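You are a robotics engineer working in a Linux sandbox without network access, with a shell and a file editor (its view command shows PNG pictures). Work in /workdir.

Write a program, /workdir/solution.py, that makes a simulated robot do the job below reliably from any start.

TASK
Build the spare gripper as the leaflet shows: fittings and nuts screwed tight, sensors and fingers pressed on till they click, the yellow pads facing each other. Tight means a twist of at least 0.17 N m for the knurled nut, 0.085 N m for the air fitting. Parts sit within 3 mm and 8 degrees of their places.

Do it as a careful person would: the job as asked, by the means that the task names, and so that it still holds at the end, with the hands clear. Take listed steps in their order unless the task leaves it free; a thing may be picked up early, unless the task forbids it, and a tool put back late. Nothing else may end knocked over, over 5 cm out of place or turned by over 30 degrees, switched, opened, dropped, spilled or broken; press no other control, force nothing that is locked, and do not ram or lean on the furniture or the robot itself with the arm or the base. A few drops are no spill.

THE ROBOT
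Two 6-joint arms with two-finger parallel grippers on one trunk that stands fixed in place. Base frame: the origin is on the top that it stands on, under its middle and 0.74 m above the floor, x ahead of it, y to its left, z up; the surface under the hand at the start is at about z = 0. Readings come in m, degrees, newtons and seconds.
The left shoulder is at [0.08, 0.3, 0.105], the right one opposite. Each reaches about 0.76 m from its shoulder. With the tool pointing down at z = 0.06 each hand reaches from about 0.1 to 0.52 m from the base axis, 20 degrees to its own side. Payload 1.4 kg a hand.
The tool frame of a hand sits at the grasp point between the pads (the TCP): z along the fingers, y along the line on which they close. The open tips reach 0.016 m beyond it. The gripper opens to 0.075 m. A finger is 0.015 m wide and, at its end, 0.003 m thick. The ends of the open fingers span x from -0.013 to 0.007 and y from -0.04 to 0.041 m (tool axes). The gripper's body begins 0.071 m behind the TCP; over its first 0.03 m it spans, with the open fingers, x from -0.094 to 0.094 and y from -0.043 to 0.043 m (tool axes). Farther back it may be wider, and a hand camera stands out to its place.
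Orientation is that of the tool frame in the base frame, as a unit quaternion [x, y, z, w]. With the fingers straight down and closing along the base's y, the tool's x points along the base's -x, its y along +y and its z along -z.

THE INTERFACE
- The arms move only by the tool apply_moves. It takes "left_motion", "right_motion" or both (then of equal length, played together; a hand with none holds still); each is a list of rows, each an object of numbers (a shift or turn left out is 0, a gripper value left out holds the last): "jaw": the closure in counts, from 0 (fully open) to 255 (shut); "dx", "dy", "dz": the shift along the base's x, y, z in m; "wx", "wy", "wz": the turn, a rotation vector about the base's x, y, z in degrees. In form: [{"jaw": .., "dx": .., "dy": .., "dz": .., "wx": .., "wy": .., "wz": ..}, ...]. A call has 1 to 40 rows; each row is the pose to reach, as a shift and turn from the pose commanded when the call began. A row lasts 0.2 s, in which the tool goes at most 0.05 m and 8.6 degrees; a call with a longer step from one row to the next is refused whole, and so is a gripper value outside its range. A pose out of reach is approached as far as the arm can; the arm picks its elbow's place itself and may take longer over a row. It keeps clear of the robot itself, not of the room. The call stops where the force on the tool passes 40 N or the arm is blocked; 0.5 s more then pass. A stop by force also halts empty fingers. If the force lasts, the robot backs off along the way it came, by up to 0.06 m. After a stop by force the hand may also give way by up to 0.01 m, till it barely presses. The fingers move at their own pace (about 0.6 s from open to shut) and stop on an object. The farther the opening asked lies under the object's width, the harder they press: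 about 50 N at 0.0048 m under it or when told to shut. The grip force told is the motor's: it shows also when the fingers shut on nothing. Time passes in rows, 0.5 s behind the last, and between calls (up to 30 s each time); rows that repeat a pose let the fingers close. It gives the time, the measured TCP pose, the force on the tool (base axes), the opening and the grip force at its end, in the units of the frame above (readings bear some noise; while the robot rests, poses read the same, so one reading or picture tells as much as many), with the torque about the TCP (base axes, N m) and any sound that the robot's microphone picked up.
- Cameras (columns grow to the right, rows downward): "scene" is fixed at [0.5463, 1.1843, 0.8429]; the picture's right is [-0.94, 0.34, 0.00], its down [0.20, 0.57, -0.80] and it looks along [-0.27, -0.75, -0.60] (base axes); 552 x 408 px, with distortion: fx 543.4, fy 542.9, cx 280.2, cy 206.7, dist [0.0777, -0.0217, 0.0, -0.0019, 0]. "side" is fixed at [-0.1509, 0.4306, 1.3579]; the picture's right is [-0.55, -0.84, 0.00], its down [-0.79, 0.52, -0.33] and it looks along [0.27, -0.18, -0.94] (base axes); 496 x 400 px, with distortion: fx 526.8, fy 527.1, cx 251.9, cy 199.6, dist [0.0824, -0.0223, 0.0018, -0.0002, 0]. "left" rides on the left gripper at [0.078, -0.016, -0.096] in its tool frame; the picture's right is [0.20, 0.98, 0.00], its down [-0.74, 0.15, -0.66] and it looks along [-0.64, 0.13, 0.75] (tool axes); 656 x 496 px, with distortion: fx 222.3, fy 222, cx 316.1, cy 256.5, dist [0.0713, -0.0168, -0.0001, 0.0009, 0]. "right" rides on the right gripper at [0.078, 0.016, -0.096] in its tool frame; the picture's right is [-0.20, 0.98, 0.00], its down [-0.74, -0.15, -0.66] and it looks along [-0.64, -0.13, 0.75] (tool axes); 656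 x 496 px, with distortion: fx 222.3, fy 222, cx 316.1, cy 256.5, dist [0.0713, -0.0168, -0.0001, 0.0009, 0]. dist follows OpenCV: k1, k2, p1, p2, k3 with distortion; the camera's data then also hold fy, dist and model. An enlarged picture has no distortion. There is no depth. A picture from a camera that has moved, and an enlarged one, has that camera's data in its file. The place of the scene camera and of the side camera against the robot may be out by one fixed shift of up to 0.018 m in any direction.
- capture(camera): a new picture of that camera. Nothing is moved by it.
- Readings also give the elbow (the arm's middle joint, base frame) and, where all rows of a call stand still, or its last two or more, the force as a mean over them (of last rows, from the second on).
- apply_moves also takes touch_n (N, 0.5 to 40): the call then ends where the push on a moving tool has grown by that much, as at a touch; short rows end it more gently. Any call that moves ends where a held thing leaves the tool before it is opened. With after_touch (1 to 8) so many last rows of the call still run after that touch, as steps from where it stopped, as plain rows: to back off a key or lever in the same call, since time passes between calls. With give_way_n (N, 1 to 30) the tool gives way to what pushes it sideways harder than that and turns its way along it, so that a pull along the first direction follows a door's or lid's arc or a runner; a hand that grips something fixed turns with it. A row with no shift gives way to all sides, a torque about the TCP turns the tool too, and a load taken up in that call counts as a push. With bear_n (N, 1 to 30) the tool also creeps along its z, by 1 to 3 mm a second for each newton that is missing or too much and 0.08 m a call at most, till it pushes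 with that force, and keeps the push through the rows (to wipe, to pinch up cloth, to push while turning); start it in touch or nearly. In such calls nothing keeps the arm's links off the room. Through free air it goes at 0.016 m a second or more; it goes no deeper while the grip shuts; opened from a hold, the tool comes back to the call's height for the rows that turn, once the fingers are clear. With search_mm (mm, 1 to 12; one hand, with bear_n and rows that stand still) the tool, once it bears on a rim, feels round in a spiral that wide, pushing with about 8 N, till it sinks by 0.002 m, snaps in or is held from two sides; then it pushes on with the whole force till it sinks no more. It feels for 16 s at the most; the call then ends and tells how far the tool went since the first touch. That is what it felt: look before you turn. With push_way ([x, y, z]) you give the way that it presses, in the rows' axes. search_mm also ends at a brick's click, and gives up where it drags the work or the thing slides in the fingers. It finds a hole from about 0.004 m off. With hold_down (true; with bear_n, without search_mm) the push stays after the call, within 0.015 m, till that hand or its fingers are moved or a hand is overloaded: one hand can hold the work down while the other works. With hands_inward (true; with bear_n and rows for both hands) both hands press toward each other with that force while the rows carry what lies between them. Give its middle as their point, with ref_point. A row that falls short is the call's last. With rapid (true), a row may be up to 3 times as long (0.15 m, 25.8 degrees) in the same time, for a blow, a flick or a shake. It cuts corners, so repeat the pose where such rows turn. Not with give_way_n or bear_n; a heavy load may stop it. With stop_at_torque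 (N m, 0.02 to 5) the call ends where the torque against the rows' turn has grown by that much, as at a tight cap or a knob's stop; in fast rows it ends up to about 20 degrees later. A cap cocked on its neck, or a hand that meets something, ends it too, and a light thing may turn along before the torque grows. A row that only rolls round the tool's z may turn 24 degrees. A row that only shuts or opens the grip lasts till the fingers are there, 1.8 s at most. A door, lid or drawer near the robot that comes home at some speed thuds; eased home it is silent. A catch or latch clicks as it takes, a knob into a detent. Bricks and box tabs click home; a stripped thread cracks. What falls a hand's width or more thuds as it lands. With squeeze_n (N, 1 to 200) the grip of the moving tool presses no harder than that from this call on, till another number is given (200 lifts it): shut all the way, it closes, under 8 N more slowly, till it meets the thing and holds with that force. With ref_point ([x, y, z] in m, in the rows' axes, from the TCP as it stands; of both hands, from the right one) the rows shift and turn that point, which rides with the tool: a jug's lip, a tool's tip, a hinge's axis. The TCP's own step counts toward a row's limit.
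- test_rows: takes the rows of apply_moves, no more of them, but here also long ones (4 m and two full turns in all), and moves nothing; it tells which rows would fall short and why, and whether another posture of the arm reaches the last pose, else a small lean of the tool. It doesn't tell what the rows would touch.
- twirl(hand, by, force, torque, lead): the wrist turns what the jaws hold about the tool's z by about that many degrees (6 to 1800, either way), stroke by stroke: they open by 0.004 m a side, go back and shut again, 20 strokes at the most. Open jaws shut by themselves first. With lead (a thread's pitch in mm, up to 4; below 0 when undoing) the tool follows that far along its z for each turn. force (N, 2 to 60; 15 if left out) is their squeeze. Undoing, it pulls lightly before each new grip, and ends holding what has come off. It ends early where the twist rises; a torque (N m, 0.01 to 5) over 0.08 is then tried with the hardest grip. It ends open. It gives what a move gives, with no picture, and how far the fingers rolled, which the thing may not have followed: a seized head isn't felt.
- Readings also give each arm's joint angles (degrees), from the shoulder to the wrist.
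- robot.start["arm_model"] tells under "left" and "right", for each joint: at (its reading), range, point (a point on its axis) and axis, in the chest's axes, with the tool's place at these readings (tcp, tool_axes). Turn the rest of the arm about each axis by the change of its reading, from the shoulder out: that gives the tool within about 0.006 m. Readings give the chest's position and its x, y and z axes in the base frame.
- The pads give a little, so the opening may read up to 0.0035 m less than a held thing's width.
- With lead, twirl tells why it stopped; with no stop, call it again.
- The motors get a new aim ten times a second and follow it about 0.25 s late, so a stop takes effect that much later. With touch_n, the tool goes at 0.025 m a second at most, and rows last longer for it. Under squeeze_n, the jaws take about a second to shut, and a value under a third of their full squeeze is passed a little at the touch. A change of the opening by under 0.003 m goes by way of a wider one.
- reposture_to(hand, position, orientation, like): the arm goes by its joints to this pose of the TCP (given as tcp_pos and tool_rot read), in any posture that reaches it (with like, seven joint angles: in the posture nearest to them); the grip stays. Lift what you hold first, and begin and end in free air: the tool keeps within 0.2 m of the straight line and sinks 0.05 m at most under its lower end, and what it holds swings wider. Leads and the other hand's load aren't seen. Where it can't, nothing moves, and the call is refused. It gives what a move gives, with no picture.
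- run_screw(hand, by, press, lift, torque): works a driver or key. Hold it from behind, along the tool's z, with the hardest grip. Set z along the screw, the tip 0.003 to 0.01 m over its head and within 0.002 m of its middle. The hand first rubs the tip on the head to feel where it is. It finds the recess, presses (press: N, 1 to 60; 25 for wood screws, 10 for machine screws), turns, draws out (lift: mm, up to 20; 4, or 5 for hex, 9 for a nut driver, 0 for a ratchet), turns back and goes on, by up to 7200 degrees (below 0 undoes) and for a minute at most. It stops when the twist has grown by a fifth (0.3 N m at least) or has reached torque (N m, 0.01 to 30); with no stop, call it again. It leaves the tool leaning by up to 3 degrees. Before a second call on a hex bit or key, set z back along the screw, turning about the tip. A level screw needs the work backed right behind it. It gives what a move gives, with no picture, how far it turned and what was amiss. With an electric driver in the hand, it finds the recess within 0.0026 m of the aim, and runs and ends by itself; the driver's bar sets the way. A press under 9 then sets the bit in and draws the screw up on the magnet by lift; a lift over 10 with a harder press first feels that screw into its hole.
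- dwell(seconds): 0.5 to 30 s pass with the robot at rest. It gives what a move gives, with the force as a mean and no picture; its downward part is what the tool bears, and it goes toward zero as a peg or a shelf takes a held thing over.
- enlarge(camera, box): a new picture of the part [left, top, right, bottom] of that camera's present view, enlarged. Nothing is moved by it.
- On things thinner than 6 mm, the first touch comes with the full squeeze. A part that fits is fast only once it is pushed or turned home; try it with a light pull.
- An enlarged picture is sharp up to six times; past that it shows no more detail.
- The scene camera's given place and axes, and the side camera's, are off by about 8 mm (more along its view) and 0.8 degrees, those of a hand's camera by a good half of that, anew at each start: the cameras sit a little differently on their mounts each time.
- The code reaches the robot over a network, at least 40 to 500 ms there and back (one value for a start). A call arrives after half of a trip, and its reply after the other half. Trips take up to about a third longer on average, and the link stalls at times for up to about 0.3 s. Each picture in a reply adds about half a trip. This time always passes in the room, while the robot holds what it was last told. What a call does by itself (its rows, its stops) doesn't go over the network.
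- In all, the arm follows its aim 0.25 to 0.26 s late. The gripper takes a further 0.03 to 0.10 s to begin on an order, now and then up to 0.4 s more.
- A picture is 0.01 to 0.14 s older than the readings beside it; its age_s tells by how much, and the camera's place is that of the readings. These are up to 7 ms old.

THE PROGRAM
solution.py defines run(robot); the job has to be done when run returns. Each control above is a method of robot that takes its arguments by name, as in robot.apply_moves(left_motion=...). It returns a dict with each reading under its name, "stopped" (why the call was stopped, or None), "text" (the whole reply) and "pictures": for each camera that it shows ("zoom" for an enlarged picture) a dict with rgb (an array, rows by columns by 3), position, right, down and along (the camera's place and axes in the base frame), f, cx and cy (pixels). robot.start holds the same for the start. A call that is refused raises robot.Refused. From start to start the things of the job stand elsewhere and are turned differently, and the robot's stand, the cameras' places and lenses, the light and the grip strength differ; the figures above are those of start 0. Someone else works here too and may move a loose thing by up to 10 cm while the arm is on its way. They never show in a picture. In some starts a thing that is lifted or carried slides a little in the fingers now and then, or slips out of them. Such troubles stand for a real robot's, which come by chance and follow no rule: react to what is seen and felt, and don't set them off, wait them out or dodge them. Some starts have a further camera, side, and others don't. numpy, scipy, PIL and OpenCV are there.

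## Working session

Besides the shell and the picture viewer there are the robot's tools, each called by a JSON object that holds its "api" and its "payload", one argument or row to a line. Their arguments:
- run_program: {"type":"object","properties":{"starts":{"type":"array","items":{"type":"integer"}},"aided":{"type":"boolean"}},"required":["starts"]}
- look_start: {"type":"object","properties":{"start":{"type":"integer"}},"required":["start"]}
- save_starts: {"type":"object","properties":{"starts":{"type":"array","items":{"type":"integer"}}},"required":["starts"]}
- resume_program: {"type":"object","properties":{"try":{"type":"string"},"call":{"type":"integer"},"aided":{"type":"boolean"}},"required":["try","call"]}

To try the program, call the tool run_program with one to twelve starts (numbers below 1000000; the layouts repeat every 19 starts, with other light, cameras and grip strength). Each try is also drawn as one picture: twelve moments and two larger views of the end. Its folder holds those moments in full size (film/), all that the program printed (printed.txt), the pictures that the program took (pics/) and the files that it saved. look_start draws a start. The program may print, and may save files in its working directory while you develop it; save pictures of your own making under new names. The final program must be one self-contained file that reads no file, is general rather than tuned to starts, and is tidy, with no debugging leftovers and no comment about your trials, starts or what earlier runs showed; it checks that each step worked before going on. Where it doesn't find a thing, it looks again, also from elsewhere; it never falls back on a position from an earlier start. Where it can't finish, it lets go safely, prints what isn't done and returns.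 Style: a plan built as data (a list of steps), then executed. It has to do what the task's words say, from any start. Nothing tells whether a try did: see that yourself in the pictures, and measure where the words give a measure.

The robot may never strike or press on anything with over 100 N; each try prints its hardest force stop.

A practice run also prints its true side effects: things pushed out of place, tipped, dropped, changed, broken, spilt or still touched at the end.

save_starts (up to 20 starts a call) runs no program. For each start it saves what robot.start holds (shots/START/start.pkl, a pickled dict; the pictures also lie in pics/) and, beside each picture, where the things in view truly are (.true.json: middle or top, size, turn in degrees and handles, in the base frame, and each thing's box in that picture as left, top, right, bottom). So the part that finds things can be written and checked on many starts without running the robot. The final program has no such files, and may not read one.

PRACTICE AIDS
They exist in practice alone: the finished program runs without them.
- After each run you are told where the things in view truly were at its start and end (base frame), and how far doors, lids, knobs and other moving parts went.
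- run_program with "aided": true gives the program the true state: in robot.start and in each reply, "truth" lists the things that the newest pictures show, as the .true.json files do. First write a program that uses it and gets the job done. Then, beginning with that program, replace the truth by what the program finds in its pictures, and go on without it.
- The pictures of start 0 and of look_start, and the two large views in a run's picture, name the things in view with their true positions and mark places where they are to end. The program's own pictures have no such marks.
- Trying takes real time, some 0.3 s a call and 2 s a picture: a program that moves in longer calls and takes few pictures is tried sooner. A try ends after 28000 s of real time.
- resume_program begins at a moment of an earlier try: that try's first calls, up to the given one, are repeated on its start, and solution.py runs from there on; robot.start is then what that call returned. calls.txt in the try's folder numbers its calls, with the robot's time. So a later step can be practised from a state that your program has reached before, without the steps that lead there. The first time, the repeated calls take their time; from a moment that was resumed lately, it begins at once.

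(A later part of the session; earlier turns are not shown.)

```bash
cd /workdir && cat route.py find.py
```

```text
from find import *

LEANS = np.array([0, 7, -7, 15, -15, 25, -25, 35, -35, 45, -45, 90, -90, 135, -135])
TIPS = np.array([(4, 0, 15.5, 1), (-4, 0, 15.5, 1), (6.5, 0, 12.8, 1)])  # corners of the fingertips in the tool's frame
RELAY = 25.0  # the cost of setting a part down on the way


class Grip:
    """How a kind of part is held: the point between the pads and its width there.

    It can be held at a yaw of every pitch degrees, and has that width at every flats degrees.
    Raised by hover, the fingertips are clear of its top.
    """

    def __init__(self, point, width, pitch=15, flats=15, alike=True, hover=28):
        self.point, self.width, self.alike, self.hover, self.opening = point, width, alike, hover, min(width + 16, OPEN)
        yaws = np.arange(0, 360, pitch)
        self.askew = yaws % flats > 0
        self.tools = np.array([[upright(point, yaw, lean) @ pose(-10 * Z) for yaw in yaws] for lean in LEANS])

    def on(self, at):
        """The tool poses on a part at a pose, raised a little where the fingertips would touch the table."""
        tools = at @ self.tools
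        tools[..., 2, 3] += (1.5 - (tools[..., 2, :] @ TIPS.T).min(-1)).clip(0, 5)
        return tools

    def merged(self, costs):
        """Costs by hand, lean and yaw, without the yaw where the part is alike at all of them."""
        return costs.min(-1, keepdims=True) if self.alike else costs


class Pinch:
    """Another way to hold a part, which only serves to get it out of a tight place.

    The fingers close on a line through the point: on the given one, or else on any that is square to the part's axis.
    They stay higher than usual by shallow.
    """
    hover = 28

    def __init__(self, shallow, point, width, line=None):
        self.shallow, self.point, self.width, self.line, self.opening = shallow, point, width, line, width + 10

    def on(self, at):
        """The tool poses on a part at a pose: for each line, as upright as it allows and leaning about it."""
        level = unit(np.cross(Z, at[2, :3]) + 0.01 * X)
        lines = [turn(Z * yaw) @ level for yaw in range(0, 360, 20)] if self.line is None else [self.line, -self.line]
        frames = [pose(carry(at, self.point), squared(np.c_[np.cross(Z, y), y, y * y[2] - Z])) for y in lines @ at[:3, :3].T]
        return np.array([[frame @ pose(rot=turn(Y * lean)) @ pose(-(10 + self.shallow) * Z) for frame in frames]
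                         for lean in LEANS[:9]])


GRIPS = {"fitting": Grip((0, 0, 19), 18, flats=60), "pinion": Grip((0, 0, 20), 13.8), "dowel": Grip((0, 0, 24), 10),
         "nut": Grip((0, 0, 14), 24), "sensor": Grip((0, 0, 28), 16, hover=31), "cover": Grip((0, 0, 7), 56, 180),
         "rack": Grip((-26, 0, 30), 9, 90, alike=False), "finger": Grip((0, 7.85, 30), 21.5, 90, 180, alike=False, hover=48)}
PINCH_POINTS = {"fitting": [((0, 0, 16), 19), ((0, 0, 28), 16.5), ((0, 0, 18), 36, Z)],
                "pinion": [((0, 0, 7), 20), ((0, 0, 20), 13.8), ((0, 0, 13), 26, Z)],
                "dowel": [((0, 0, z), 10) for z in (7, 14, 21)] + [((0, 0, 14), 28, Z)],
                "nut": [((0, 0, 12), 24), ((0, 0, 9), 18, Z)],
                "sensor": [((0, 0, 10), 12), ((0, 0, 28), 16), ((0, 0, 23.5), 47, Z)],
                "cover": [((x, 0, 7), 56, Y) for x in (-70, -50, -25, 0, 25, 50, 70)],
                "rack": [((x, 0, z), width, line) for x in (-8, 10, 28) for z, width, line in ((8, 14.4, Y), (5.75, 11.5, Z))],
                "finger": [((1, 7.85, 30), 21.5, Y), ((2, 7.85, 50), 21.5, Y), ((2.8, 7.85, 55), 15, X),
                           ((-1.2, 0, 10), 18, X), ((-1.2, 0, 10), 37, Y)]}
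PINCHES = {name: [Pinch(shallow, *point) for point in points for shallow in ((0,) if name == "cover" else (0, 4))]
           for name, points in PINCH_POINTS.items()}


def grasp_costs(room, grip, at, rise, opening, skip=None, leans=180, cant=0.3):
    """By hand, lean and yaw: how awkward it is to hold a part at a pose and to lift it straight up by rise."""
    tools = grip.on(at)
    costs = np.full((2,) + tools.shape[:2], np.inf)
    for hand, cost in zip(room.hands, costs):
        margin = np.minimum(hand.margin(tools), hand.margin(pose(Z * rise) @ tools))
        slant = np.degrees(np.arccos(-tools[..., 2, 2].clip(-1, 1)))
        fair = (margin > 0.5) & (slant < 50) & (np.abs(LEANS[:len(tools), None]) <= leans) & (np.abs(tools[..., 2, 1]) < cant)
        if fair.any():
            clear, height = room.clearance(hand, tools[fair], opening, skip)
            bearing, roll = hand.chain.posture(tools[fair])[0][:, (0, 5)].T
            cost[fair] = (0.25 * slant[fair] + 20 * np.abs(tools[fair][:, 2, 1]) + 0.1 * (-hand.sign * bearing - 60).clip(0)
                          + 0.3 * (10 - margin[fair]).clip(0) + 0.01 * np.abs(roll) + (np.abs(roll) - 105).clip(0)
                          + 0.06 * (14 - clear).clip(0) ** 2 + np.where(clear < 0, 40 - 3 * clear, 0)
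                          + np.where((clear < -12) | (height < 0), np.inf, 0))
        cost += room.aversion(hand, tools)
    return costs


def site_costs(room, step):
    """The same for a part on its way into the assembly; a screw wants room to turn, and is worth a detour."""
    grip, at = GRIPS[step.kind], room.housing.at @ step.site
    costs = grasp_costs(room, grip, at, step.entry + 4, grip.width + step.play, leans=25)
    if step.thread:
        roomy = (costs < 40) & (np.array([hand.margin(grip.on(at)) for hand in room.hands]) > 4)
        free = np.cumprod([np.roll(roomy, i, -1) for i in range(9)], 0).sum(0)
        costs = costs + 2 * (9 - free) + np.where(free < 3, 30, 0)
        return 3.5 * (costs - min(costs.min(), 99))
    return np.where(grip.askew, np.inf, costs)


def eased(room, part, route):
    """The route's grasp, shifted and turned a little where that keeps the fingers farther from the neighbours."""
    turns = (0, 5, -5) if part.stance.upright and not part.kind.period else (0,)
    options = [(part.at @ flat(0, 0, 0, by) @ route.grasp, shift, by) for shift in (0, 1.5, -1.5, 3, -3) for by in turns]
    tools = np.array([pose(shift * unit(np.cross(Z, tool[:3, 1]))) @ tool for tool, shift, _ in options])
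    clear = room.clearance(route.hand, tools, route.grip.opening, part)[0]
    merit = np.minimum(clear, 5) - [0.2 * abs(shift) + 0.02 * abs(by) for _, shift, by in options]
    return tools[np.nan_to_num(merit, nan=-99).argmax()]


def way_out(room, part):
    """The level shift that takes a part out from under whatever would stop it from being lifted."""
    points, lift = carry(part.at, part.shape.points[::5]), np.outer((14, 22, 30), Z)
    least = min(room.distance(points, part).min(), 0) - 1.5

    def fouling(shifts):
        return max(least - room.distance(points + shifts[:, None], part).min(), 0)

    if not fouling(lift):
        return np.zeros(3)
    ways = [turn(Z * yaw) @ X * length for yaw in range(0, 360, 30) for length in range(10, 61, 10)]
    way = min(ways, key=lambda way: 3 * fouling(way + lift) + fouling(np.outer((0.5, 1), way)) + 0.1 * np.linalg.norm(way))
    return way + 10 * unit(way)


def free_rests(room, part, more=()):
    """Poses in which the part could be set down, also in more stances: open spots for either hand and for both."""
    spots = np.mgrid[130:400:15, -360:361:15, 10:11].reshape(3, -1).T.astype(float)
    space = room.distance(spots, part) - part.kind.reach
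    merit = np.minimum(space, 55) - 0.05 * np.abs(spots[:, 0] - 250) - 100 * (space < 6)
    chosen = []
    for lane in (-220, -60, 60, 220):
        best = np.argmax(merit - 0.12 * np.abs(spots[:, 1] - lane))
        chosen += [spots[best]] * int(space[best] > 6)
        merit[np.linalg.norm(spots - spots[best], axis=1) < 60] -= 30
    stances = [min((s for s in part.kind.stances if s.upright), key=lambda s: s.rest[2, 3]), *more]
    if not part.stance.upright:
        stances += [s for s in part.kind.stances if not s.upright and s.rest[2, 2] > min(part.stance.rest[2, 2], 0) - 0.5]
    return [(flat(x, y, 0, yaw) @ pose(-carry(stance.rest, part.kind.middle) * (1, 1, 0)) @ stance.rest, stance)
            for x, y, _ in chosen for stance in stances for yaw in range(0, stance.period or 1, 45)]


Route = namedtuple("Route", "cost hand grip grasp goal stance")


def plan_route(room, part, step):
    route = best_route(room, part, step)
    if np.isinf(route.cost):
        raise Lost(part)
    return route


def best_route(room, part, step):
    """The next carry that brings a part nearer to its site.

    It gives the hand, its grip and pose on the part, and the part's goal: on the table in a stance, else in the housing.
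    A part that is pinched has none; it goes to any free spot.
    """
    grip = GRIPS[part.kind.name]
    here = grasp_costs(room, grip, part.at, 10, grip.opening, part, cant=0.65 if part.odd else 0.3)
    for hand, cost in zip(room.hands, here):
        cost -= 5 * near(grip.on(part.at), hand.tool, 70, 9)
    here[..., grip.askew & part.stance.upright] = np.inf
    ends = [(step.site, None, site_costs(room, step))]
    onward = np.array([0.0])
    if (grip.merged(here) + grip.merged(ends[0][2])).min() > RELAY:
        ends += [(at, stance, grasp_costs(room, grip, at, 10, grip.opening, part)) for at, stance in free_rests(room, part)]
        onward = np.r_[0, np.full(len(ends) - 1, np.inf)]
    costs = np.array([grip.merged(cost) for _, _, cost in ends])
    for _ in range(3):
        held = (costs + onward[:, None, None, None]).min(0)
        onward[1:] = RELAY + (costs[1:] + held).min((1, 2, 3))
    totals = costs + onward[:, None, None, None] + grip.merged(here)
    end, side, lean, yaw = np.unravel_index(totals.argmin(), totals.shape)
    goal, stance, there = ends[end]
    first, last = (here[side, lean].argmin(), there[side, lean].argmin()) if grip.alike else (yaw, yaw)
    route = Route(totals.min(), room.hands[side], grip, inv(part.at) @ grip.on(part.at)[lean, first],
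                  goal @ grip.tools[lean, last] @ inv(grip.tools[lean, first]), stance)
    awkward = here[side, lean, first] if np.isfinite(route.cost) else np.inf
    if awkward > 50:
        pinched = min(pinch_routes(room, part), key=attrgetter("cost"))
        if pinched.cost + 10 < awkward:
            return pinched._replace(cost=pinched.cost + 3 * RELAY)
    return route


def pinch_routes(room, part):
    """For each pinch, the best way to take up a part with it."""
    for pinch in PINCHES[part.kind.name]:
        costs = grasp_costs(room, pinch, part.at, 10, pinch.opening, cant=1)
        side, lean, yaw = np.unravel_index(costs.argmin(), costs.shape)
        cost = costs.min() + 0.15 * np.linalg.norm(pinch.point - part.kind.middle) + 2.5 * pinch.shallow
        yield Route(cost, room.hands[side], pinch, inv(part.at) @ pinch.on(part.at)[lean, yaw], None, None)
from tumble import *

TABLE = (-40, 640, -640, 640)
# Tool poses from which the left hand overlooks its side (x, y, z, yaw, lean); the right hand mirrors them.
SURVEY = [(360, 290, 235, 0, 20), (340, 130, 235, -25, 20), (180, 130, 185, -100, 13), (215, 170, 175, -40, 7),
          (350, 300, 190, 65, 22), (225, 330, 130, 100, 15), (235, 300, 165, 0, 5)]
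GROUPS = [("housing", "cover", "holder"), ("nut", "pinion", "fitting"), ("sensor", "finger"), ("rack", "dowel")]


class Finder:
    """Finds the parts in the hand cameras' pictures."""

    def __init__(self, room):
        self.room, self.missing = room, [kind for kind in KINDS.values() for _ in range(kind.count)]
        self.misses, self.clues, self.falls, self.random = [], [], {}, np.random.default_rng(0)

    def survey(self):
        """The first look at the table."""
        views = []
        for hand in self.room.hands:
            for index, (x, y, z, yaw, lean) in enumerate(SURVEY):
                with suppress(Blocked):
                    hand.swing([upright((x, y * hand.sign, z), yaw * hand.sign, lean)], opening=OPEN)
                if not index:
                    hand.find_camera()
                views.append(hand.look())
            hand.table = table_colour(views[-len(SURVEY):])
        self.calibrate(views)
        self.take_stock(views, TABLE)
        self.missing = [kind for kind in self.missing if kind.name != "holder"]

    def calibrate(self, views):
        """Learns the arms' errors from the parts of striking colour, which even a single view shows well."""
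        marks = {}
        for names in (("cover",), ("sensor",), ("nut", "pinion"), ("fitting",)):
            found = [c for view in views for kind in map(KINDS.get, names)
                     for c in spot(kind, kind.stances[:1], [view.hand.place(view)], TABLE, marks, 3, 3.0) if c.worth > 0.55]
            for candidate in sorted(found, key=lambda c: -c.worth):
                sighting = candidate.sightings[0]
                view = sighting.view.hand.place(sighting.view)
                at = view.pose @ sighting.relative
                apart = {part: np.linalg.norm(part.at[:2, 3] - at[:2, 3]) for part in marks}
                alike = sorted((part for part in marks if part.kind is candidate.kind), key=apart.get)
                known = next((part for part in alike if view not in marks[part] and part.learn(sighting, 20)), None)
                if known:
                    marks[known].append(view)
                elif len(alike) < candidate.kind.count and candidate.worth > 0.6 and min(apart.values(), default=99) > 25:
                    part = Part(candidate.kind, self.room.calibration)
                    part.put(at, candidate.stance)
                    part.learn(sighting)
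                    marks[part] = [view]

    def take_stock(self, views, area, dropped=None):
        """Adds the missing parts in the views: those that clearly stand upright, then those that a close look bears out."""
        for sure in (True, False):
            for names in GROUPS:
                looks = 8
                for candidate in self.candidates(views, area, names, dropped, sure):
                    if candidate.kind not in self.missing or any(map(candidate.clashes, self.room.parts)):
                        continue
                    if candidate.worth > 0.6:
                        self.add(candidate)
                    elif not sure and looks and candidate.worth > 0.3:
                        looks -= 1
                        self.inspect(candidate)
            self.room.clutter.carve([view.hand.place(view) for view in views], self.room.parts)

    def candidates(self, views, area, names, dropped, upright):
        """The guesses at missing parts of some kinds, the best first."""
        for view in views:
            view.hand.place(view)
        found = []
        for kind in dict.fromkeys(self.missing):
            if kind.name in names:
                stances = kind.stances[:1] if upright and kind is not dropped else kind.stances
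                count = self.missing.count(kind) + (18 if kind.name == "dowel" else 3)
                found += spot(kind, stances, views, area, self.room.parts, count)
        for candidate in found:
            candidate.worth -= 0.12 * (candidate.stance is not candidate.kind.stances[0] and candidate.kind is not dropped)
            candidate.worth -= 0.15 * self.missed(candidate)
        return sorted(found, key=lambda candidate: -candidate.worth)

    def missed(self, candidate):
        """How often a part of this kind was looked for in vain at this place."""
        places = [place for kind, place in self.misses if kind is candidate.kind]
        return sum(np.linalg.norm(place[:2] - candidate.middle[:2]) < 12 for place in places)

    def inspect(self, candidate):
        """Takes a close look at a doubtful candidate from a safe distance, and adds the part if it is there."""
        kind, (x, y, _) = candidate.kind, candidate.middle
        points = carry(candidate.at, kind.shape.points[::len(kind.shape.points) // 12])
        options = sorted(self.vantages(), key=lambda option: -self.shown(*option, points, 70 + kind.reach).sum())
        hand = next((hand for hand, tool in options[:3] if self.visit(hand, tool)), None)
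        if hand:
            view, span = hand.look(candidate.middle, 2.6 * kind.reach + 45), kind.reach
            area = x - span, x + span, y - span, y + span
            guesses = [candidate] + spot(kind, kind.stances, [view], area, self.room.parts, 3)
            best = max((guess.prove(view) for guess in guesses), key=attrgetter("worth"))
            note("inspect", view, kind.shape, best.at, best.sightings[0].match, screens=[([k for k, v in SHAPES.items() if v is s], a) for s, a, _ in candidate.screens], stance=kind.stances.index(best.stance), guess=candidate.at, table=hand.table, truth=ROBOT.truths[0])
            say("inspect", kind.name, kind.stances.index(candidate.stance), (round(x), round(y)), "->", kind.stances.index(best.stance), best.middle, "proof", round(best.worth, 2), true_gap(best))
            if best.worth > 0.57 and not any(map(best.clashes, self.room.parts)):
                return self.add(best)
        self.misses.append((kind, np.array([x, y])))

    def add(self, candidate):
        room = self.room
        part = Part(candidate.kind, room.calibration, candidate.worth)
        part.put(candidate.at, candidate.stance, (6, 6, 10))
        for sighting in candidate.sightings:
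            if sighting.worth > 0.5 and sighting.seen > 0.7:
                part.learn(sighting, 20)
        room.parts.append(part)
        self.missing.remove(part.kind)
        say("found", part.kind.name, (part.kind.stances + [part.stance]).index(part.stance), part.middle, round(yaw_of(part.at)), round(part.worth, 2), true_gap(part))
        if part.stance is KINDS["cover"].stances[0] and not room.all(REST.name):
            rest = Part(REST, room.calibration)
            rest.put(part.at, REST.stances[0], (0, 0, 0))
            room.parts.append(rest)

    def forget(self, part, place):
        """Counts a part as missing near a place; what was taken for it is clutter till the table is seen there."""
        self.missing.append(part.kind)
        self.clues.append((part.kind, place, part not in self.room.parts))
        if part in self.room.parts:
            self.room.parts.remove(part)
            self.room.clutter.heights[self.room.clutter.under(part)] = 30
            self.misses.append((part.kind, part.middle))
        else:
            self.falls[part.kind] = place

    def require(self, *names):
        """Makes sure that the lost parts are found again, and that a part of each of these kinds is known."""
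        while self.clues:
            if self.clues[0][0] in self.missing:
                self.search(*self.clues[0])
            self.clues.pop(0)
        for name in names:
            if not self.room.all(name):
                self.search(next(kind for kind in self.missing if kind.name == name))

    def search(self, kind, near=None, dropped=False):
        """Looks for a missing part from new places: round a point if one is given, then all over the table."""
        rounds = [] if near is None else [(near[0] + np.array([-r, r]), near[1] + np.array([-r, r]), count)
                                          for r, count in ((125, 4), (230, 7))]
        before = self.missing.count(kind)
        for index, (xs, ys, count) in enumerate(rounds + [(TABLE[:2], TABLE[2:], 14)] * 3):
            area = (*np.clip(xs, *TABLE[:2]), *np.clip(ys, *TABLE[2:]))
            self.take_stock(self.overlook(area, count), area, kind if dropped else None)
            if self.missing.count(kind) < before:
                if kind in self.falls:
                    self.reconsider(self.room.all(kind.name)[-1])
                return
            if index % 2 and kind in self.falls and self.rummage(kind, self.falls[kind], 0.87 - 0.05 * index):
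                return
        raise Hopeless(f"the {kind.name} can't be found")

    def rummage(self, kind, near, least):
        """Looks for a part that fell near a point and lies anyhow, first on the large things; tells whether it was found."""
        apart = lambda place: np.linalg.norm((place - near)[:2])
        places = [part.middle for part in self.large() + self.room.all(REST.name) if apart(part.middle) < 260]
        for x, y, _ in sorted(places, key=apart) + [near]:
            area = x - 110, x + 110, y - 110, y + 110
            best = self.tumbled(kind, self.overlook(area, 6), area)
            if best.worth > least:
                self.add(best)
                return True

    def reconsider(self, part):
        """Seeks the pose of a fallen part anew if it is so near to other things that it may lean on them."""
        room, (x, y, _), span = self.room, part.middle, part.kind.reach + 20
        if room.distance(carry(part.at, part.shape.points), part).min() < 4:
            views = self.overlook((x - span, x + span, y - span, y + span), 6)
            room.parts.remove(part)
            best = self.tumbled(part.kind, views, (x - 30, x + 30, y - 30, y + 30))
            room.parts.append(part)
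            if best.worth > 0.82:
                part.put(best.at, best.stance, (6, 6, 10))

    def tumbled(self, kind, views, area):
        """The best candidate for a part that lies anyhow in an area."""
        views, found = self.steadied(views), []
        for score, at in Tumble(kind, views, self.room, area, self.random).best():
            candidate = Candidate(kind, kind.odd_stance(at), at, [], self.room.parts)
            matches = [Sighting(view, kind.shape, at, (1, 1, 1, 2, 2, 2), 1.5, candidate.screens).match for view in views]
            candidate.worth = (score + sum(sorted(matches)[-3:]) / 3) / 2 - 0.15 * self.missed(candidate)
            found.append(candidate)
        best = max(found, key=attrgetter("worth"))  # debug
        say("rummage", kind.name, np.round(area), "->", best.middle, round(np.degrees(np.arccos(best.at[2, 2].clip(-1, 1)))), round(best.worth, 2), true_gap(best))
        return max(found, key=attrgetter("worth"))

    def steadied(self, views):
        """Corrects the pose of each view that shows the housing, so that the views agree closely."""
        housing = self.room.housing
        for view in views:
            sighting = seek(view, housing.shape, housing.at, (3, 3, 3, 1, 1, 3), 8, by="match")
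            if sighting.match > 0.45:
                shift = housing.at @ inv(sighting.at)
                view.pose, view.screens = shift @ view.pose, [(shape, shift @ at, grow) for shape, at, grow in view.screens]
        return views

    def vantages(self):
        """Hands and tool poses all over the table that are well clear of everything."""
        options = []
        for hand in self.room.hands:
            polars = self.random.uniform((-120, 110, 90, -35, 0, -105), (120, 480, 240, 0, 0, 105), (1200, 6))
            tools = np.array([hand.chain.tool(polar) for polar in polars])
            tools = tools[hand.margin(tools) > 4]
            options += [(hand, tool) for tool in tools[np.minimum(*self.room.clearance(hand, tools, OPEN)) > 30]]
        return options

    def shown(self, hand, tool, points, enough):
        """How well a hand's camera would show each point (0 to 1); nearer than enough is no better."""
        hand.lens.pose = tool @ hand.mount()
        eye, pixels = hand.lens.pose[:3, 3], hand.lens.project(points)
        shown = ((pixels > np.add(WIDE[:2], 25)) & (pixels < np.subtract(WIDE[2:], 25))).all(1)
        for shape, at, reach in [(claw_shape(OPEN), tool, np.inf)] + [(p.shape, p.at, p.kind.reach + 30) for p in self.large()]:
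            close = shown & (np.linalg.norm(points - at[:3, 3], axis=1) < reach)
            if close.any():
                shown[close] = ~shape.hides(carry(inv(at), eye), carry(inv(at), points[close]), 3)
        return shown * np.minimum(enough / np.linalg.norm(points - eye, axis=1), 1) ** 2

    def large(self):
        return [part for part in self.room.parts if part.kind.name in GROUPS[0]]

    def visit(self, hand, tool):
        """Takes a hand to a pose for a look; tells whether it got there."""
        with suppress(Blocked):
            self.room.park(self.room.other(hand))
            self.room.travel(hand, tool, None if hand.hold else OPEN)
            return True

    def overlook(self, area, count):
        """Views that together show an area well, each part of it from several sides, and most of all the nooks."""
        cells = np.mgrid[area[0]:area[1]:16, area[2]:area[3]:16, 12:13].reshape(3, -1).T.astype(float)
        need = 1.0 * (self.room.clutter.distance(cells + 60 * Z) > 0) + 0.3
        for part in self.large():
            need += 6 * (part.shape.distance(carry(inv(part.at), cells)) < 25)
        options, chosen = [(hand, tool, self.shown(hand, tool, cells, 250)) for hand, tool in self.vantages()], []
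        for _ in range(count):
            apart = lambda tool: min([np.linalg.norm(tool[:3, 3] - other[:3, 3]) for _, other in chosen] + [110])
            hand, tool, shown = max(options, key=lambda option: option[2] @ need * apart(option[1]))
            chosen.append((hand, tool))
            need = need * (1 - 0.7 * shown)
        chosen.sort(key=lambda choice: (choice[0].sign, choice[0].chain.polar(choice[1])[0]))
        views = [hand.look() for hand, tool in chosen if self.visit(hand, tool)]
        for view in views: note("over", view, more=[], n=id(view))
        return views
```

```bash
cd /workdir && cat arm.py hand.py room.py
```

```text
from geo import *

DOWN = np.diag([-1.0, 1.0, -1.0])
JOINTS = [0, 1, 3, 4, 5, 6]


def upright(place, yaw, lean=0.0):
    """A tool pose that points down, turned by yaw and leaning about the line on which the fingers close."""
    return pose(place, turn(Z * yaw) @ turn(-Y * lean) @ DOWN)


def dot(a, b):
    return (a * b).sum(-1, keepdims=True)


class Chain:
    """An arm's kinematics: a turning foot, three joints in one upright plane, a side joint and a roll."""

    def __init__(self, model, chest, tool):
        points = (np.array(model["point"])[JOINTS] + chest) * 1000
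        wrist = points[5] + tool[:3, 2] * ((points[4] - points[5]) @ tool[:3, 2])
        self.foot, self.wrist = points[0] * (1, 1, 0), carry(inv(tool), wrist) * (1, 0, 1)
        self.shoulder = np.linalg.norm((points[1] - points[0])[:2]), points[1, 2]
        self.upper, self.fore, self.drop = np.linalg.norm(np.diff([*points[1:4], wrist], axis=0), axis=1)
        joints, _, axes = self.posture(tool)
        signs = np.sign(dot(axes, np.array(model["axis"])[JOINTS]))
        self.limits = np.sort(joints[:, None] + signs * (np.array(model["range"]) - np.c_[model["at"]])[JOINTS])
        self.limits[0] = np.clip(self.limits[0], -125, 125)

    def posture(self, tools):
        """The joints' angles, points and axes for tool poses; the angles are nan out of reach."""
        wrist, back = tools[..., :3, 3] + tools[..., :3, :3] @ self.wrist, -tools[..., :3, 2]
        bearing = np.arctan2(wrist[..., 1:2] - self.foot[1], wrist[..., :1] - self.foot[0])
        out, across = X * np.cos(bearing) + Y * np.sin(bearing), Y * np.cos(bearing) - X * np.sin(bearing)
        pitch = np.arctan2(dot(back, out), back[..., 2:])
        ahead, up = out * np.cos(pitch) - Z * np.sin(pitch), out * np.sin(pitch) + Z * np.cos(pitch)
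        shoulder, knuckle = self.foot + out * self.shoulder[0] + Z * self.shoulder[1], wrist + self.drop * up
        span = np.linalg.norm(knuckle - shoulder, axis=-1, keepdims=True)
        cosine = (self.upper ** 2 + span ** 2 - self.fore ** 2) / (2 * self.upper * span)
        upper = np.arctan2(dot(knuckle - shoulder, out), (knuckle - shoulder)[..., 2:]) - np.arccos(cosine.clip(-1, 1))
        elbow = shoulder + self.upper * (out * np.sin(upper) + Z * np.cos(upper))
        fore = np.where(cosine < 1, np.arctan2(dot(knuckle - elbow, out), (knuckle - elbow)[..., 2:]), np.nan)
        roll = np.arctan2(dot(ahead, -tools[..., :3, 1]), dot(ahead, -tools[..., :3, 0]))
        joints = np.concatenate([bearing, upper, fore - upper, pitch - fore, np.arcsin(dot(back, -across).clip(-1, 1)), roll], -1)
        points = np.stack([0 * out + self.foot, shoulder, elbow, knuckle, wrist, wrist], -2)
        return np.degrees(joints), points, np.stack([0 * out + Z, across, across, across, ahead, back], -2)

    def margin(self, tools, offsets=0.0):
        """How many degrees the joints keep from their limits, and little if the elbow is nearly straight."""
        joints = self.posture(tools)[0] - offsets
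        spare = np.minimum(joints - self.limits[:, 0], self.limits[:, 1] - joints).min(-1)
        return np.nan_to_num(np.minimum(spare, joints[..., 2] ** 2 / 85), nan=-99)

    def slopes(self, tool):
        """The tool's step (mm, degrees) for one degree of each joint."""
        _, points, axes = self.posture(tool)
        return np.r_[np.radians(np.cross(axes, tool[:3, 3] - points)).T, axes.T]

    def polar(self, tool):
        """A tool pose as the wrist's bearing and radius, the tool's height, and its pitch, side turn and roll."""
        joints, points, axes = self.posture(tool)
        pitch = np.degrees(np.arctan2(-axes[4, 2], np.cross(axes[4], axes[1])[2]))
        return np.r_[joints[0], np.linalg.norm((points[5] - self.foot)[:2]), tool[2, 3], pitch, joints[4:]]

    def tool(self, polar):
        bearing, radius, height, pitch, side, roll = polar
        rot = turn(Z * bearing) @ turn(Y * pitch) @ turn(X * side) @ turn(Z * roll) @ DOWN
        place = self.foot + turn(Z * bearing) @ X * radius - rot @ self.wrist
        return pose((place[0], place[1], height), rot)

    def sweep(self, start, end, pace=1.0):
        """Tool poses along the arm's natural way between two, at pace 1 as the rows of a move."""
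        a, b = self.polar(start), self.polar(end)
        fine = [self.tool(a + (b - a) * share) for share in np.linspace(0, 1, 5)]
        steps = np.array([gap(after, before) for before, after in zip(fine, fine[1:])])
        count = int(4 * np.linalg.norm((steps / (36, 36, 36, 7.5, 7.5, 7.5)).reshape(-1, 3), axis=1).max() / pace) + 1
        return [self.tool(a + (b - a) * (i + 1) / count) for i in range(count)]
from kinds import *
from arm import *

OPEN = 75.0
WIDE = (108, 0, 548, 333)  # the part of a hand camera's picture that overlooks the table
CAMERA = {side: pose((78, -16 * k, -96.2), squared(np.array(
    [[0.203 * k, -0.7386, -0.6428], [0.9792, 0.1536 * k, 0.1324 * k], [0.001 * k, -0.6563, 0.7545]])))
    for side, k in (("left", 1), ("right", -1))}


class Trouble(Exception):
    """A step that didn't work."""


class Hopeless(Trouble):
    """Trouble against which no further try helps."""


class Blocked(Trouble):
    """An arm can't go the way that was chosen."""


class Lost(Trouble):
    """A part isn't where it was."""

    def __init__(self, part):
        super().__init__(f"the {part.kind.name} isn't where it was")
        self.part, self.place = part, part.middle


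class Dropped(Trouble):
    """A part has left the fingers."""

    def __init__(self, part, place):
        super().__init__(f"the {part.kind.name} has left the fingers")
        self.part, self.place = part, place


class Hand:
    """One arm with its gripper and camera. Poses are true ones (mm) unless they are called read."""

    def __init__(self, robot, side, calibration):
        self.robot, self.side, self.calibration = robot, side, calibration
        self.sign = 1 if side == "left" else -1
        self.share = np.arange(Calibration.ARM) + (0 if side == "left" else Calibration.ARM)
        self.heard, self.hold = "", None
        self.take(robot.start)
        self.chain = Chain(robot.start["arm_model"][side], np.array(robot.start["chest position"]), self.read)
        self.home = self.chain.slopes(upright(self.chain.foot + (339, 0, 112), 0))[:3, 3:]
        self.lens, self.seat = View(robot.start["pictures"][side]), CAMERA[side]
        self.aim, self.table = self.read, None
        self.parking = upright((225, 320 * self.sign, 165), 5 * self.sign, 5)

    def take(self, reply):
        value = lambda name: np.array(reply[f"{self.side}_{name}"], float)
        self.read = pose(value("tcp_pos") * 1000, Rotation.from_quat(value("tool_rot")).as_matrix())
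        self.force, self.torque = value("wrist_force"), value("torque")  # debug
        self.squeeze = float(value("gripper_force"))  # debug
        self.width = float(value("grip_width")) * 1000
        self.stopped, self.short = reply["stopped"], "out of reach" in reply["text"]
        self.reply = reply  # debug
        self.listen(reply)

    def listen(self, reply):
        self.heard += "".join(line for line in reply["text"].splitlines() if line.startswith("heard"))

    @property
    def load(self):
        """Points of the held part, as balls in the tool's frame."""
        return self.hold.balls if self.hold else np.zeros((0, 4))

    def stand(self, errors):
        foot = pose(self.chain.foot)
        return nudge(foot, errors[6:12] - np.r_[self.home @ errors[3:6], 0, 0, 0]) @ inv(foot)

    def corrector(self, read):
        """A function that gives the true tool pose for a state of the calibration."""
        slopes = self.chain.slopes(read)

        def true_tool(state):
            errors = state[self.share]
            return self.stand(errors) @ nudge(read, slopes @ errors[:6]) @ pose(Z * errors[18])
        return true_tool

    def margin(self, tools):
        errors = self.calibration.state[self.share]
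        return self.chain.margin(inv(self.stand(errors)) @ tools @ pose(-Z * errors[18]), errors[:6])

    def lifted(self, tool, by):
        """The pose so much higher, leaning outwards as far as the arm needs to get there."""
        across = self.chain.posture(tool)[2][1]
        tools = np.array([nudge(tool, np.r_[Z * by, -lean * across]) for lean in range(0, 46, 3)])
        return tools[np.argmax(np.minimum(self.margin(tools), 2))]

    def true(self, read):
        return self.corrector(read)(self.calibration.state)

    def reading(self, goal):
        """The read pose at which the tool truly is at goal."""
        read = goal
        for _ in range(3):
            read = nudge(read, gap(goal, self.true(read)))
        return read

    @property
    def tool(self):
        return self.true(self.read)

    def mount(self, state=None):
        return nudge(self.seat, (self.calibration.state if state is None else state)[self.share][12:18])

    def play(self, reads, opening=None, **options):
        """Goes through read poses, in rows and calls no longer than the robot takes."""
        path, longest = [self.aim], np.array([48, 8.3]) * (3 if options.get("rapid") else 1)
        for read in reads:
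            start, step = path[-1], gap(read, path[-1])
            count = int((np.linalg.norm(step.reshape(2, 3), axis=1) / longest).max()) + 1
            path += [nudge(start, step * (i + 1) / count) for i in range(count)]
        jaw = {} if opening is None else {"jaw": int(round(255 * (1 - np.clip(opening / OPEN, 0, 1))))}
        for first in range(1, len(path), 40):
            steps = [gap(read, path[first - 1]) / (1000, 1000, 1000, 1, 1, 1) for read in path[first:first + 40]]
            rows = [dict(zip(("dx", "dy", "dz", "wx", "wy", "wz"), map(float, step)), **jaw) for step in steps]
            try:
                self.take(self.robot.apply_moves(**{f"{self.side}_motion": rows}, **options))
            except self.robot.Refused as refusal:
                raise Blocked(f"a move was refused: {refusal}") from refusal
            self.aim = self.read if self.stopped or self.short or "bear_n" in options else path[first + len(rows) - 1]
            if self.stopped or self.short: say("STOP", self.side, extra(self.reply)[:200])
            if opening:
                self.hold = None
            if self.hold and self.width < self.hold.grip.width - 6.5:
                part, self.hold = self.hold.part, None
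                raise Dropped(part, self.tool[:3, 3])
            if self.stopped:
                return

    def shift(self, step, pace=25.0, rest=0, **options):
        """Moves the commanded pose by a step (mm, degrees) along a straight line."""
        step = np.r_[step, np.zeros(6 - len(step))]
        count = int(max(np.linalg.norm(step[:3]) / pace, np.linalg.norm(step[3:]) / 8) + 0.999) or 1
        self.play([nudge(self.aim, step * min(i + 1, count) / count) for i in range(count + rest)], **options)

    def line(self, goal, **options):
        self.shift(gap(self.reading(goal), self.aim), **options)

    def allow(self, share):
        """Takes a share of the tool's present lag behind its command as lasting, so that later moves make up for it."""
        self.aim = nudge(self.aim, share * gap(self.read, self.aim))

    def settle(self, goal, within=0.6, tries=5, point=np.zeros(3), tilt=0.5):
        """Corrects the command till a point of the tool has got to where goal puts it, in spite of the friction."""
        worst, stuck = np.inf, 0
        for left in range(tries, -1, -1):
            error = gap(goal @ pose(point), self.tool @ pose(point))
            before, worst = worst, np.abs(error * (1, 1, 0.6, 0.6, 0.6, 0.6)).max()
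            stuck += worst > max(6, before - 1)
            if stuck > 2 or worst > 6 and not left:
                say("stuck", error, left, self.force)
                raise Blocked(f"the {self.side} hand doesn't get to its place")
            if not left or np.linalg.norm(error * (1, 1, 0.4, tilt, tilt, tilt)) < within:
                break
            self.shift(0.8 * gap(goal, self.tool) * min(8 / worst, 1))
        self.allow(0.5)
        return error

    def dipped(self, tool, depth):
        """A pose lowered by the shoulder alone."""
        way = self.chain.slopes(tool)[:, 1]
        return nudge(tool, way * depth / -way[2])

    def dip(self, depth, pace=3.0, **options):
        """Lowers the tool by the shoulder alone: the other joints stick, so it keeps to its line."""
        count = int(abs(depth) / pace + 0.999)
        self.play([self.dipped(self.aim, depth * min(i + 1, count) / count) for i in range(count + 1)], **options)

    def swing(self, stations, **options):
        """Goes through read poses along the arm's natural way."""
        self.allow(0.2)
        reads = [self.aim]
        for station in stations:
            reads += self.chain.sweep(reads[-1], station) + [station]
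        self.play(reads[1:], **options)
        if self.stopped:
            raise Blocked(f"the {self.side} arm was stopped on its way: {self.stopped}")

    def grip(self, opening, **options):
        self.play([self.aim], opening=opening, **options)

    def look(self, point=None, size=None, box=WIDE):
        """An enlarged picture, of size mm around a point if one is given, with the camera's true pose."""
        if point is not None:
            self.lens.pose = self.tool @ self.mount()
            half = np.clip(size / 2 * self.lens.scale(np.asarray(point)), 41.5, 247) * np.array([1.31, 1])
            middle = np.clip(self.lens.project(point), half, self.lens.rgb.shape[1::-1] - half)
            box = np.r_[middle - half, middle + half]
        reply = self.robot.enlarge(camera=self.side, box=[int(v) for v in box])
        self.listen(reply)
        view = View(reply["pictures"]["zoom"])
        view.corrector = self.corrector(view.pose @ inv(self.seat))
        view.hand, view.width = self, self.width
        return self.place(view)

    def place(self, view):
        """Gives a view the camera's pose as it is known now."""
        view.tool = view.corrector(self.calibration.state)
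        view.pose = view.tool @ self.mount()
        view.screens = [(claw_shape(round(view.width)), view.tool, 0.6)]
        return view

    def find_camera(self):
        """Learns where the camera sits from the fingers that it sees."""
        for opening in (OPEN, 20.0):
            self.grip(opening)
            view = self.look(carry(self.tool, (0, 0, -8)), 45 + opening * 0.55)
            view.pose, claws = self.mount(), claw_shape(opening)
            starts = [pose(view.pose[:3, :3] @ (a, b, 0)) for a in range(-12, 13, 3) for b in range(-12, 13, 3)]
            blur = view.scale(np.zeros(3)) * 1.5
            starts.sort(key=lambda at: -Edges(view, claws, at, 2 * blur, blur=2.0).support(at, blur).mean())
            at, match, certainty = max((fit(view, claws, at, (8, 8, 8, 0.3, 0.3, 0.3), 3) for at in starts[:5]),
                                       key=lambda result: result[1])
            note("claws", view, claws, at, match)
            if match > 0.5:
                noise = np.linalg.inv(certainty) * 4 + np.diag([0.25, 0.25, 0.25, 0.3, 0.3, 0.3]) ** 2
                self.calibration.update(lambda state: gap(view.pose @ inv(self.mount(state)), at), noise, self.share)
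        self.grip(OPEN)
from hand import *

MAST = mast_shape()


@lru_cache
def gripper_balls(sign, opening):
    """Balls (x, y, z, radius) that fill a gripper with its camera, in the tool's frame."""
    balls = [(88, -16 * sign, -108, 24), (50, -8 * sign, -118, 20), (-44, 0, -128, 40)]
    balls += [(x, y, -82, 22) for x in (-70, -42, -14) for y in (-30, 0, 30)]
    for k in (1, -1):
        balls += [(x, k * (opening / 2 + 12), -64, 12) for x in np.linspace(-76, -5, 6)]
        for z in (14, 10, 5, 0, -6, -13, -21, -30, -42):
            radius, back = np.interp(z, (-52, -13.5, 15.5), (11.8, 3.7, 1.5)), np.interp(z, (-52, 0, 15.5), (-62, -15, -4))
            count = int((6.5 - back) / (2 * radius + 2)) + 1
            balls += [(x, k * (opening / 2 + radius), z, radius) for x in np.linspace(back + radius, 6.5 - radius, count)]
    return np.array(balls, float)


def moved(poses, points):
    return points @ poses[:, :3, :3].transpose(0, 2, 1) + poses[:, None, :3, 3]


def placed(tools, balls):
    centres = moved(tools, balls[:, :3])
    return np.concatenate([centres, 0 * centres[..., :1] + balls[:, 3:]], -1)


def arm_balls(hand, tools):
    """For each tool pose, the balls of the foot and upper arm, and those of the forearm and wrist."""
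    _, points, axes = hand.chain.posture(tools)

    def row(a, b, radii):
        shares = np.linspace(0, 1, len(radii))
        return np.stack([np.c_[a + (b - a) * share, np.full(len(a), r)] for share, r in zip(shares, radii)], 1)
    foot, shoulder, elbow, knuckle, wrist, _ = points.transpose(1, 0, 2)
    return (np.hstack([row(foot + 20 * Z, shoulder, (50, 50, 64)), row(shoulder, elbow, [33] * 7)]),
            np.hstack([row(elbow, knuckle, [33] * 7), row(wrist, wrist + 55 * axes[:, 4], (40, 40))]))


def between(these, those):
    """The least gap between two sets of balls."""
    apart = np.linalg.norm(these[..., :, None, :3] - those[..., None, :, :3], axis=-1)
    return (apart - these[..., :, None, 3] - those[..., None, :, 3]).min((-2, -1))


class Clutter:
    """How high the unknown things stand: all room is taken but that through which bare table was seen.

    What isn't a wall is taken to slope back from its foot, as the leaflet does.
    """
    CELL, CORNER, SIZE = 5.0, np.array([-150, -750]), (180, 300)
    LEVELS = (0, 15, 30, 45, 65, 90, 120, 150, 180, 220, 260, 300, 600)

    def __init__(self):
        self.cells = np.dstack([*(np.indices(self.SIZE) * self.CELL + self.CORNER[:, None, None]), np.zeros(self.SIZE)])
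        self.heights, self.spaces = np.full(self.SIZE, 600.0), None

    def carve(self, views, parts):
        """Frees the room that these views show to be empty but for the known parts."""
        strange, masked = np.zeros((2, *self.SIZE), bool)
        for view in views:
            known = grown(sum(silhouette(view, part.shape, part.at) for part in parts), 9)
            other = cv2.blur(view.paints.share("bare"), (5, 5)) < 0.5
            bare = view.paints.free & ~grown(other, 4)
            marks = np.dstack([bare, view.paints.free & other & ~known, known]).astype(np.float32)
            for level in self.LEVELS[:-3]:
                points = self.cells + Z * level
                seen = sample(marks, view.project(points), cv2.BORDER_CONSTANT) > 0.5
                seen &= ((points - view.pose[:3, 3]) @ view.pose[:3, 2:3] > 40) & (level < view.pose[2, 3] - 30)
                self.heights[seen[..., 0] & (self.heights > level)] = level
                if not level:
                    strange, masked = strange | seen[..., 1], masked | seen[..., 2]
        self.heights[masked & ~strange] = 0
        for part in parts:
            self.heights[self.under(part)] = 0
        if self.spaces is None:
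            self.heights[~strange & (self.cells[..., 0] < 430) & (np.abs(self.cells[..., 1]) < 430)] = 0
        heights = cv2.morphologyEx(self.heights, cv2.MORPH_OPEN, np.ones((2, 2)))
        wall = cv2.erode(np.uint8(heights > 300), np.ones((self.SIZE[0] * 2 // 3, 1)), borderValue=0).any(0)
        heights[self.cells[..., 0] < 110] = 0
        slope = 1.73 * self.CELL * cv2.distanceTransform(np.uint8(heights > 0), cv2.DIST_L2, 5)
        heights = np.where(wall, 600, np.minimum(heights, 20 + slope))
        self.spaces = [(cv2.distanceTransform(np.uint8(heights <= level), cv2.DIST_L2, 5) - 0.5) * self.CELL
                       for level in self.LEVELS[:-1]]

    def under(self, part):
        outline = cv2.convexHull(carry(part.at, part.shape.corners())[:, :2].astype(np.float32))
        corners = self.cell(outline[:, 0])[:, ::-1].astype(np.int32)
        return grown(cv2.fillConvexPoly(np.zeros(self.SIZE, np.uint8), corners, 1), 2)

    def cell(self, points):
        return np.clip(((points[..., :2] - self.CORNER) / self.CELL).round().astype(int), 0, np.subtract(self.SIZE, 1))

    def distance(self, points):
        rows, columns = np.moveaxis(self.cell(points), -1, 0)
        return np.min([np.hypot(space[rows, columns].clip(0), (points[..., 2] - top).clip(0))
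                       for space, top in zip(self.spaces, self.LEVELS[1:])], 0)


class Room:
    """What stands on the table, and the arms' ways among it."""

    def __init__(self, robot):
        self.calibration = Calibration()
        self.hands = [Hand(robot, side, self.calibration) for side in ("left", "right")]
        self.parts, self.clutter = [], Clutter()
        self.intent, self.shunned = None, []  # the hand and tool pose last aimed at, and those at which work went wrong

    def all(self, name):
        return [part for part in self.parts if part.kind.name == name]

    @property
    def housing(self):
        return self.all("housing")[0]

    def other(self, hand):
        return self.hands[self.hands[0] is hand]

    def shun(self, trouble):
        """Remembers that the work at the pose last aimed at went wrong."""
        if self.intent:
            self.shunned.append((*self.intent, 80 if isinstance(trouble, Blocked) else 15))
        self.intent = None

    def aversion(self, hand, tools):
        """The cost of trying again what has gone wrong before."""
        return sum(cost * near(tools, tool, 30, 20) + 5 * near(tools, tool, 30, 179)
                   for whose, tool, cost in self.shunned if whose is hand)

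    def distance(self, points, skip=None):
        """How far points are from all things but one part; beyond 80 mm it isn't exact."""
        result, near = self.clutter.distance(points), np.linalg.norm(points[..., :2], axis=-1) < 130
        result[near] = np.minimum(result[near], MAST.distance(points[near]))
        for part in self.parts:
            near = np.linalg.norm(points - part.middle, axis=-1) < part.kind.reach + 80
            if part is not skip and near.any():
                result[near] = np.minimum(result[near], part.shape.distance(carry(inv(part.at), points[near])))
        return result

    def clearance(self, hand, tools, opening, skip=None, parked=True):
        """For each tool pose, the gap between the arm with its load and all things, and its height over the table.

        The other arm counts as parked, or else where it is.
        """
        gripper, (base, forearm) = gripper_balls(hand.sign, round(opening)), arm_balls(hand, tools)
        body = placed(tools, gripper[:12])
        balls = np.hstack([placed(tools, np.r_[gripper, hand.load]), forearm])
        other = self.other(hand)
        beside = (other.parking if parked else other.tool)[None]
        rest = np.hstack([*arm_balls(other, beside), placed(beside, gripper_balls(other.sign, OPEN)[:18])])
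        own = between(np.hstack([balls[:, :len(gripper):2], forearm[:, -2:]]), base) - 8
        gaps = [(self.distance(balls[..., :3], skip) - balls[..., 3]).min(1),
                between(np.hstack([body, forearm]), rest) - 22, np.minimum(own, 3 * own)]
        return np.min(gaps, 0), (balls[..., 2] - balls[..., 3]).min(1)

    def travel(self, hand, goal, opening=None):
        """Takes the tool to a pose by a way that keeps clear of everything."""
        ways = []
        for stations in self.ways(hand, goal):
            tools = np.array(sum((hand.chain.sweep(a, b, 0.4) for a, b in zip([hand.tool] + stations, stations)), [hand.tool]))
            clear = np.minimum(*self.clearance(hand, tools, max(hand.width, opening or 0), parked=False))
            ends = [(clear[end] - 2, np.linalg.norm(tools[:, :3, 3] - tools[end, :3, 3], axis=1)) for end in (0, -1)]
            wanted = np.min([np.minimum(there + 0.3 * away, 16) for there, away in ends], 0)
            margins = hand.margin(tools)
            lack = np.nan_to_num(wanted - clear, nan=99) + 50 * (margins.min() < min(margins[0], 0) - 2)
            cost = sum(half.max().clip(0) for half in np.array_split(lack + 2 * (np.minimum(wanted, 5) - clear).clip(0), 2))
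            ways.append((np.nan_to_num(cost, nan=999), -lack.max(), stations))
            if cost <= 0:
                break
        _, spare, stations = min(ways, key=lambda way: way[0])
        say("travel", hand.side, len(ways), round(spare, 1), goal[:3, 3])
        if spare < -14:
            raise Blocked(f"there is no clear way for the {hand.side} arm")
        self.calibration.loosen(hand.share[:6], 0.08)
        fresh = [b for a, b in zip([hand.tool] + stations, stations) if np.abs(gap(a, b)).max() > 0.1]
        hand.swing([hand.reading(station) for station in fresh or [goal]], opening=opening)

    @staticmethod
    def ways(hand, goal):
        """Lists of stations to a goal, the plainest first; a long way leads over the loose parts."""
        ends = np.array([hand.chain.polar(hand.tool), hand.chain.polar(goal)])
        far = np.linalg.norm(gap(goal, hand.tool)[:2]) > 70
        drawn_in, round_about = ends.copy(), np.array([ends[0], ends.mean(0), ends[1]])
        drawn_in[:, 1], round_about[1, 1] = ends[:, 1].clip(0, 330), ends[:, 1].max()
        levels = (0, 60, 85, 100, 120, 145, 170, 200)[2 * far:]
        uneven = [pair for level in levels[2::2] for pair in ((level, levels[0]), (levels[0], level))]
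        for heights in [(level, level) for level in levels] + uneven:
            for polars in (ends, drawn_in, round_about):
                rises = (np.linspace(*heights, len(polars)) - polars[:, 2]).clip(0)
                yield [hand.lifted(hand.chain.tool(polar), rise) for polar, rise in zip(polars, rises)] + [goal]

    def park(self, hand):
        if np.abs(gap(hand.parking, hand.tool)).max() > 30:
            self.travel(hand, hand.parking)

    def approach(self, hand, tool, rise, opening=None):
        """Takes a hand to so much above a pose, with the other one out of its way."""
        self.intent = hand, tool
        self.park(self.other(hand))
        self.travel(hand, hand.lifted(tool, rise), opening)
```

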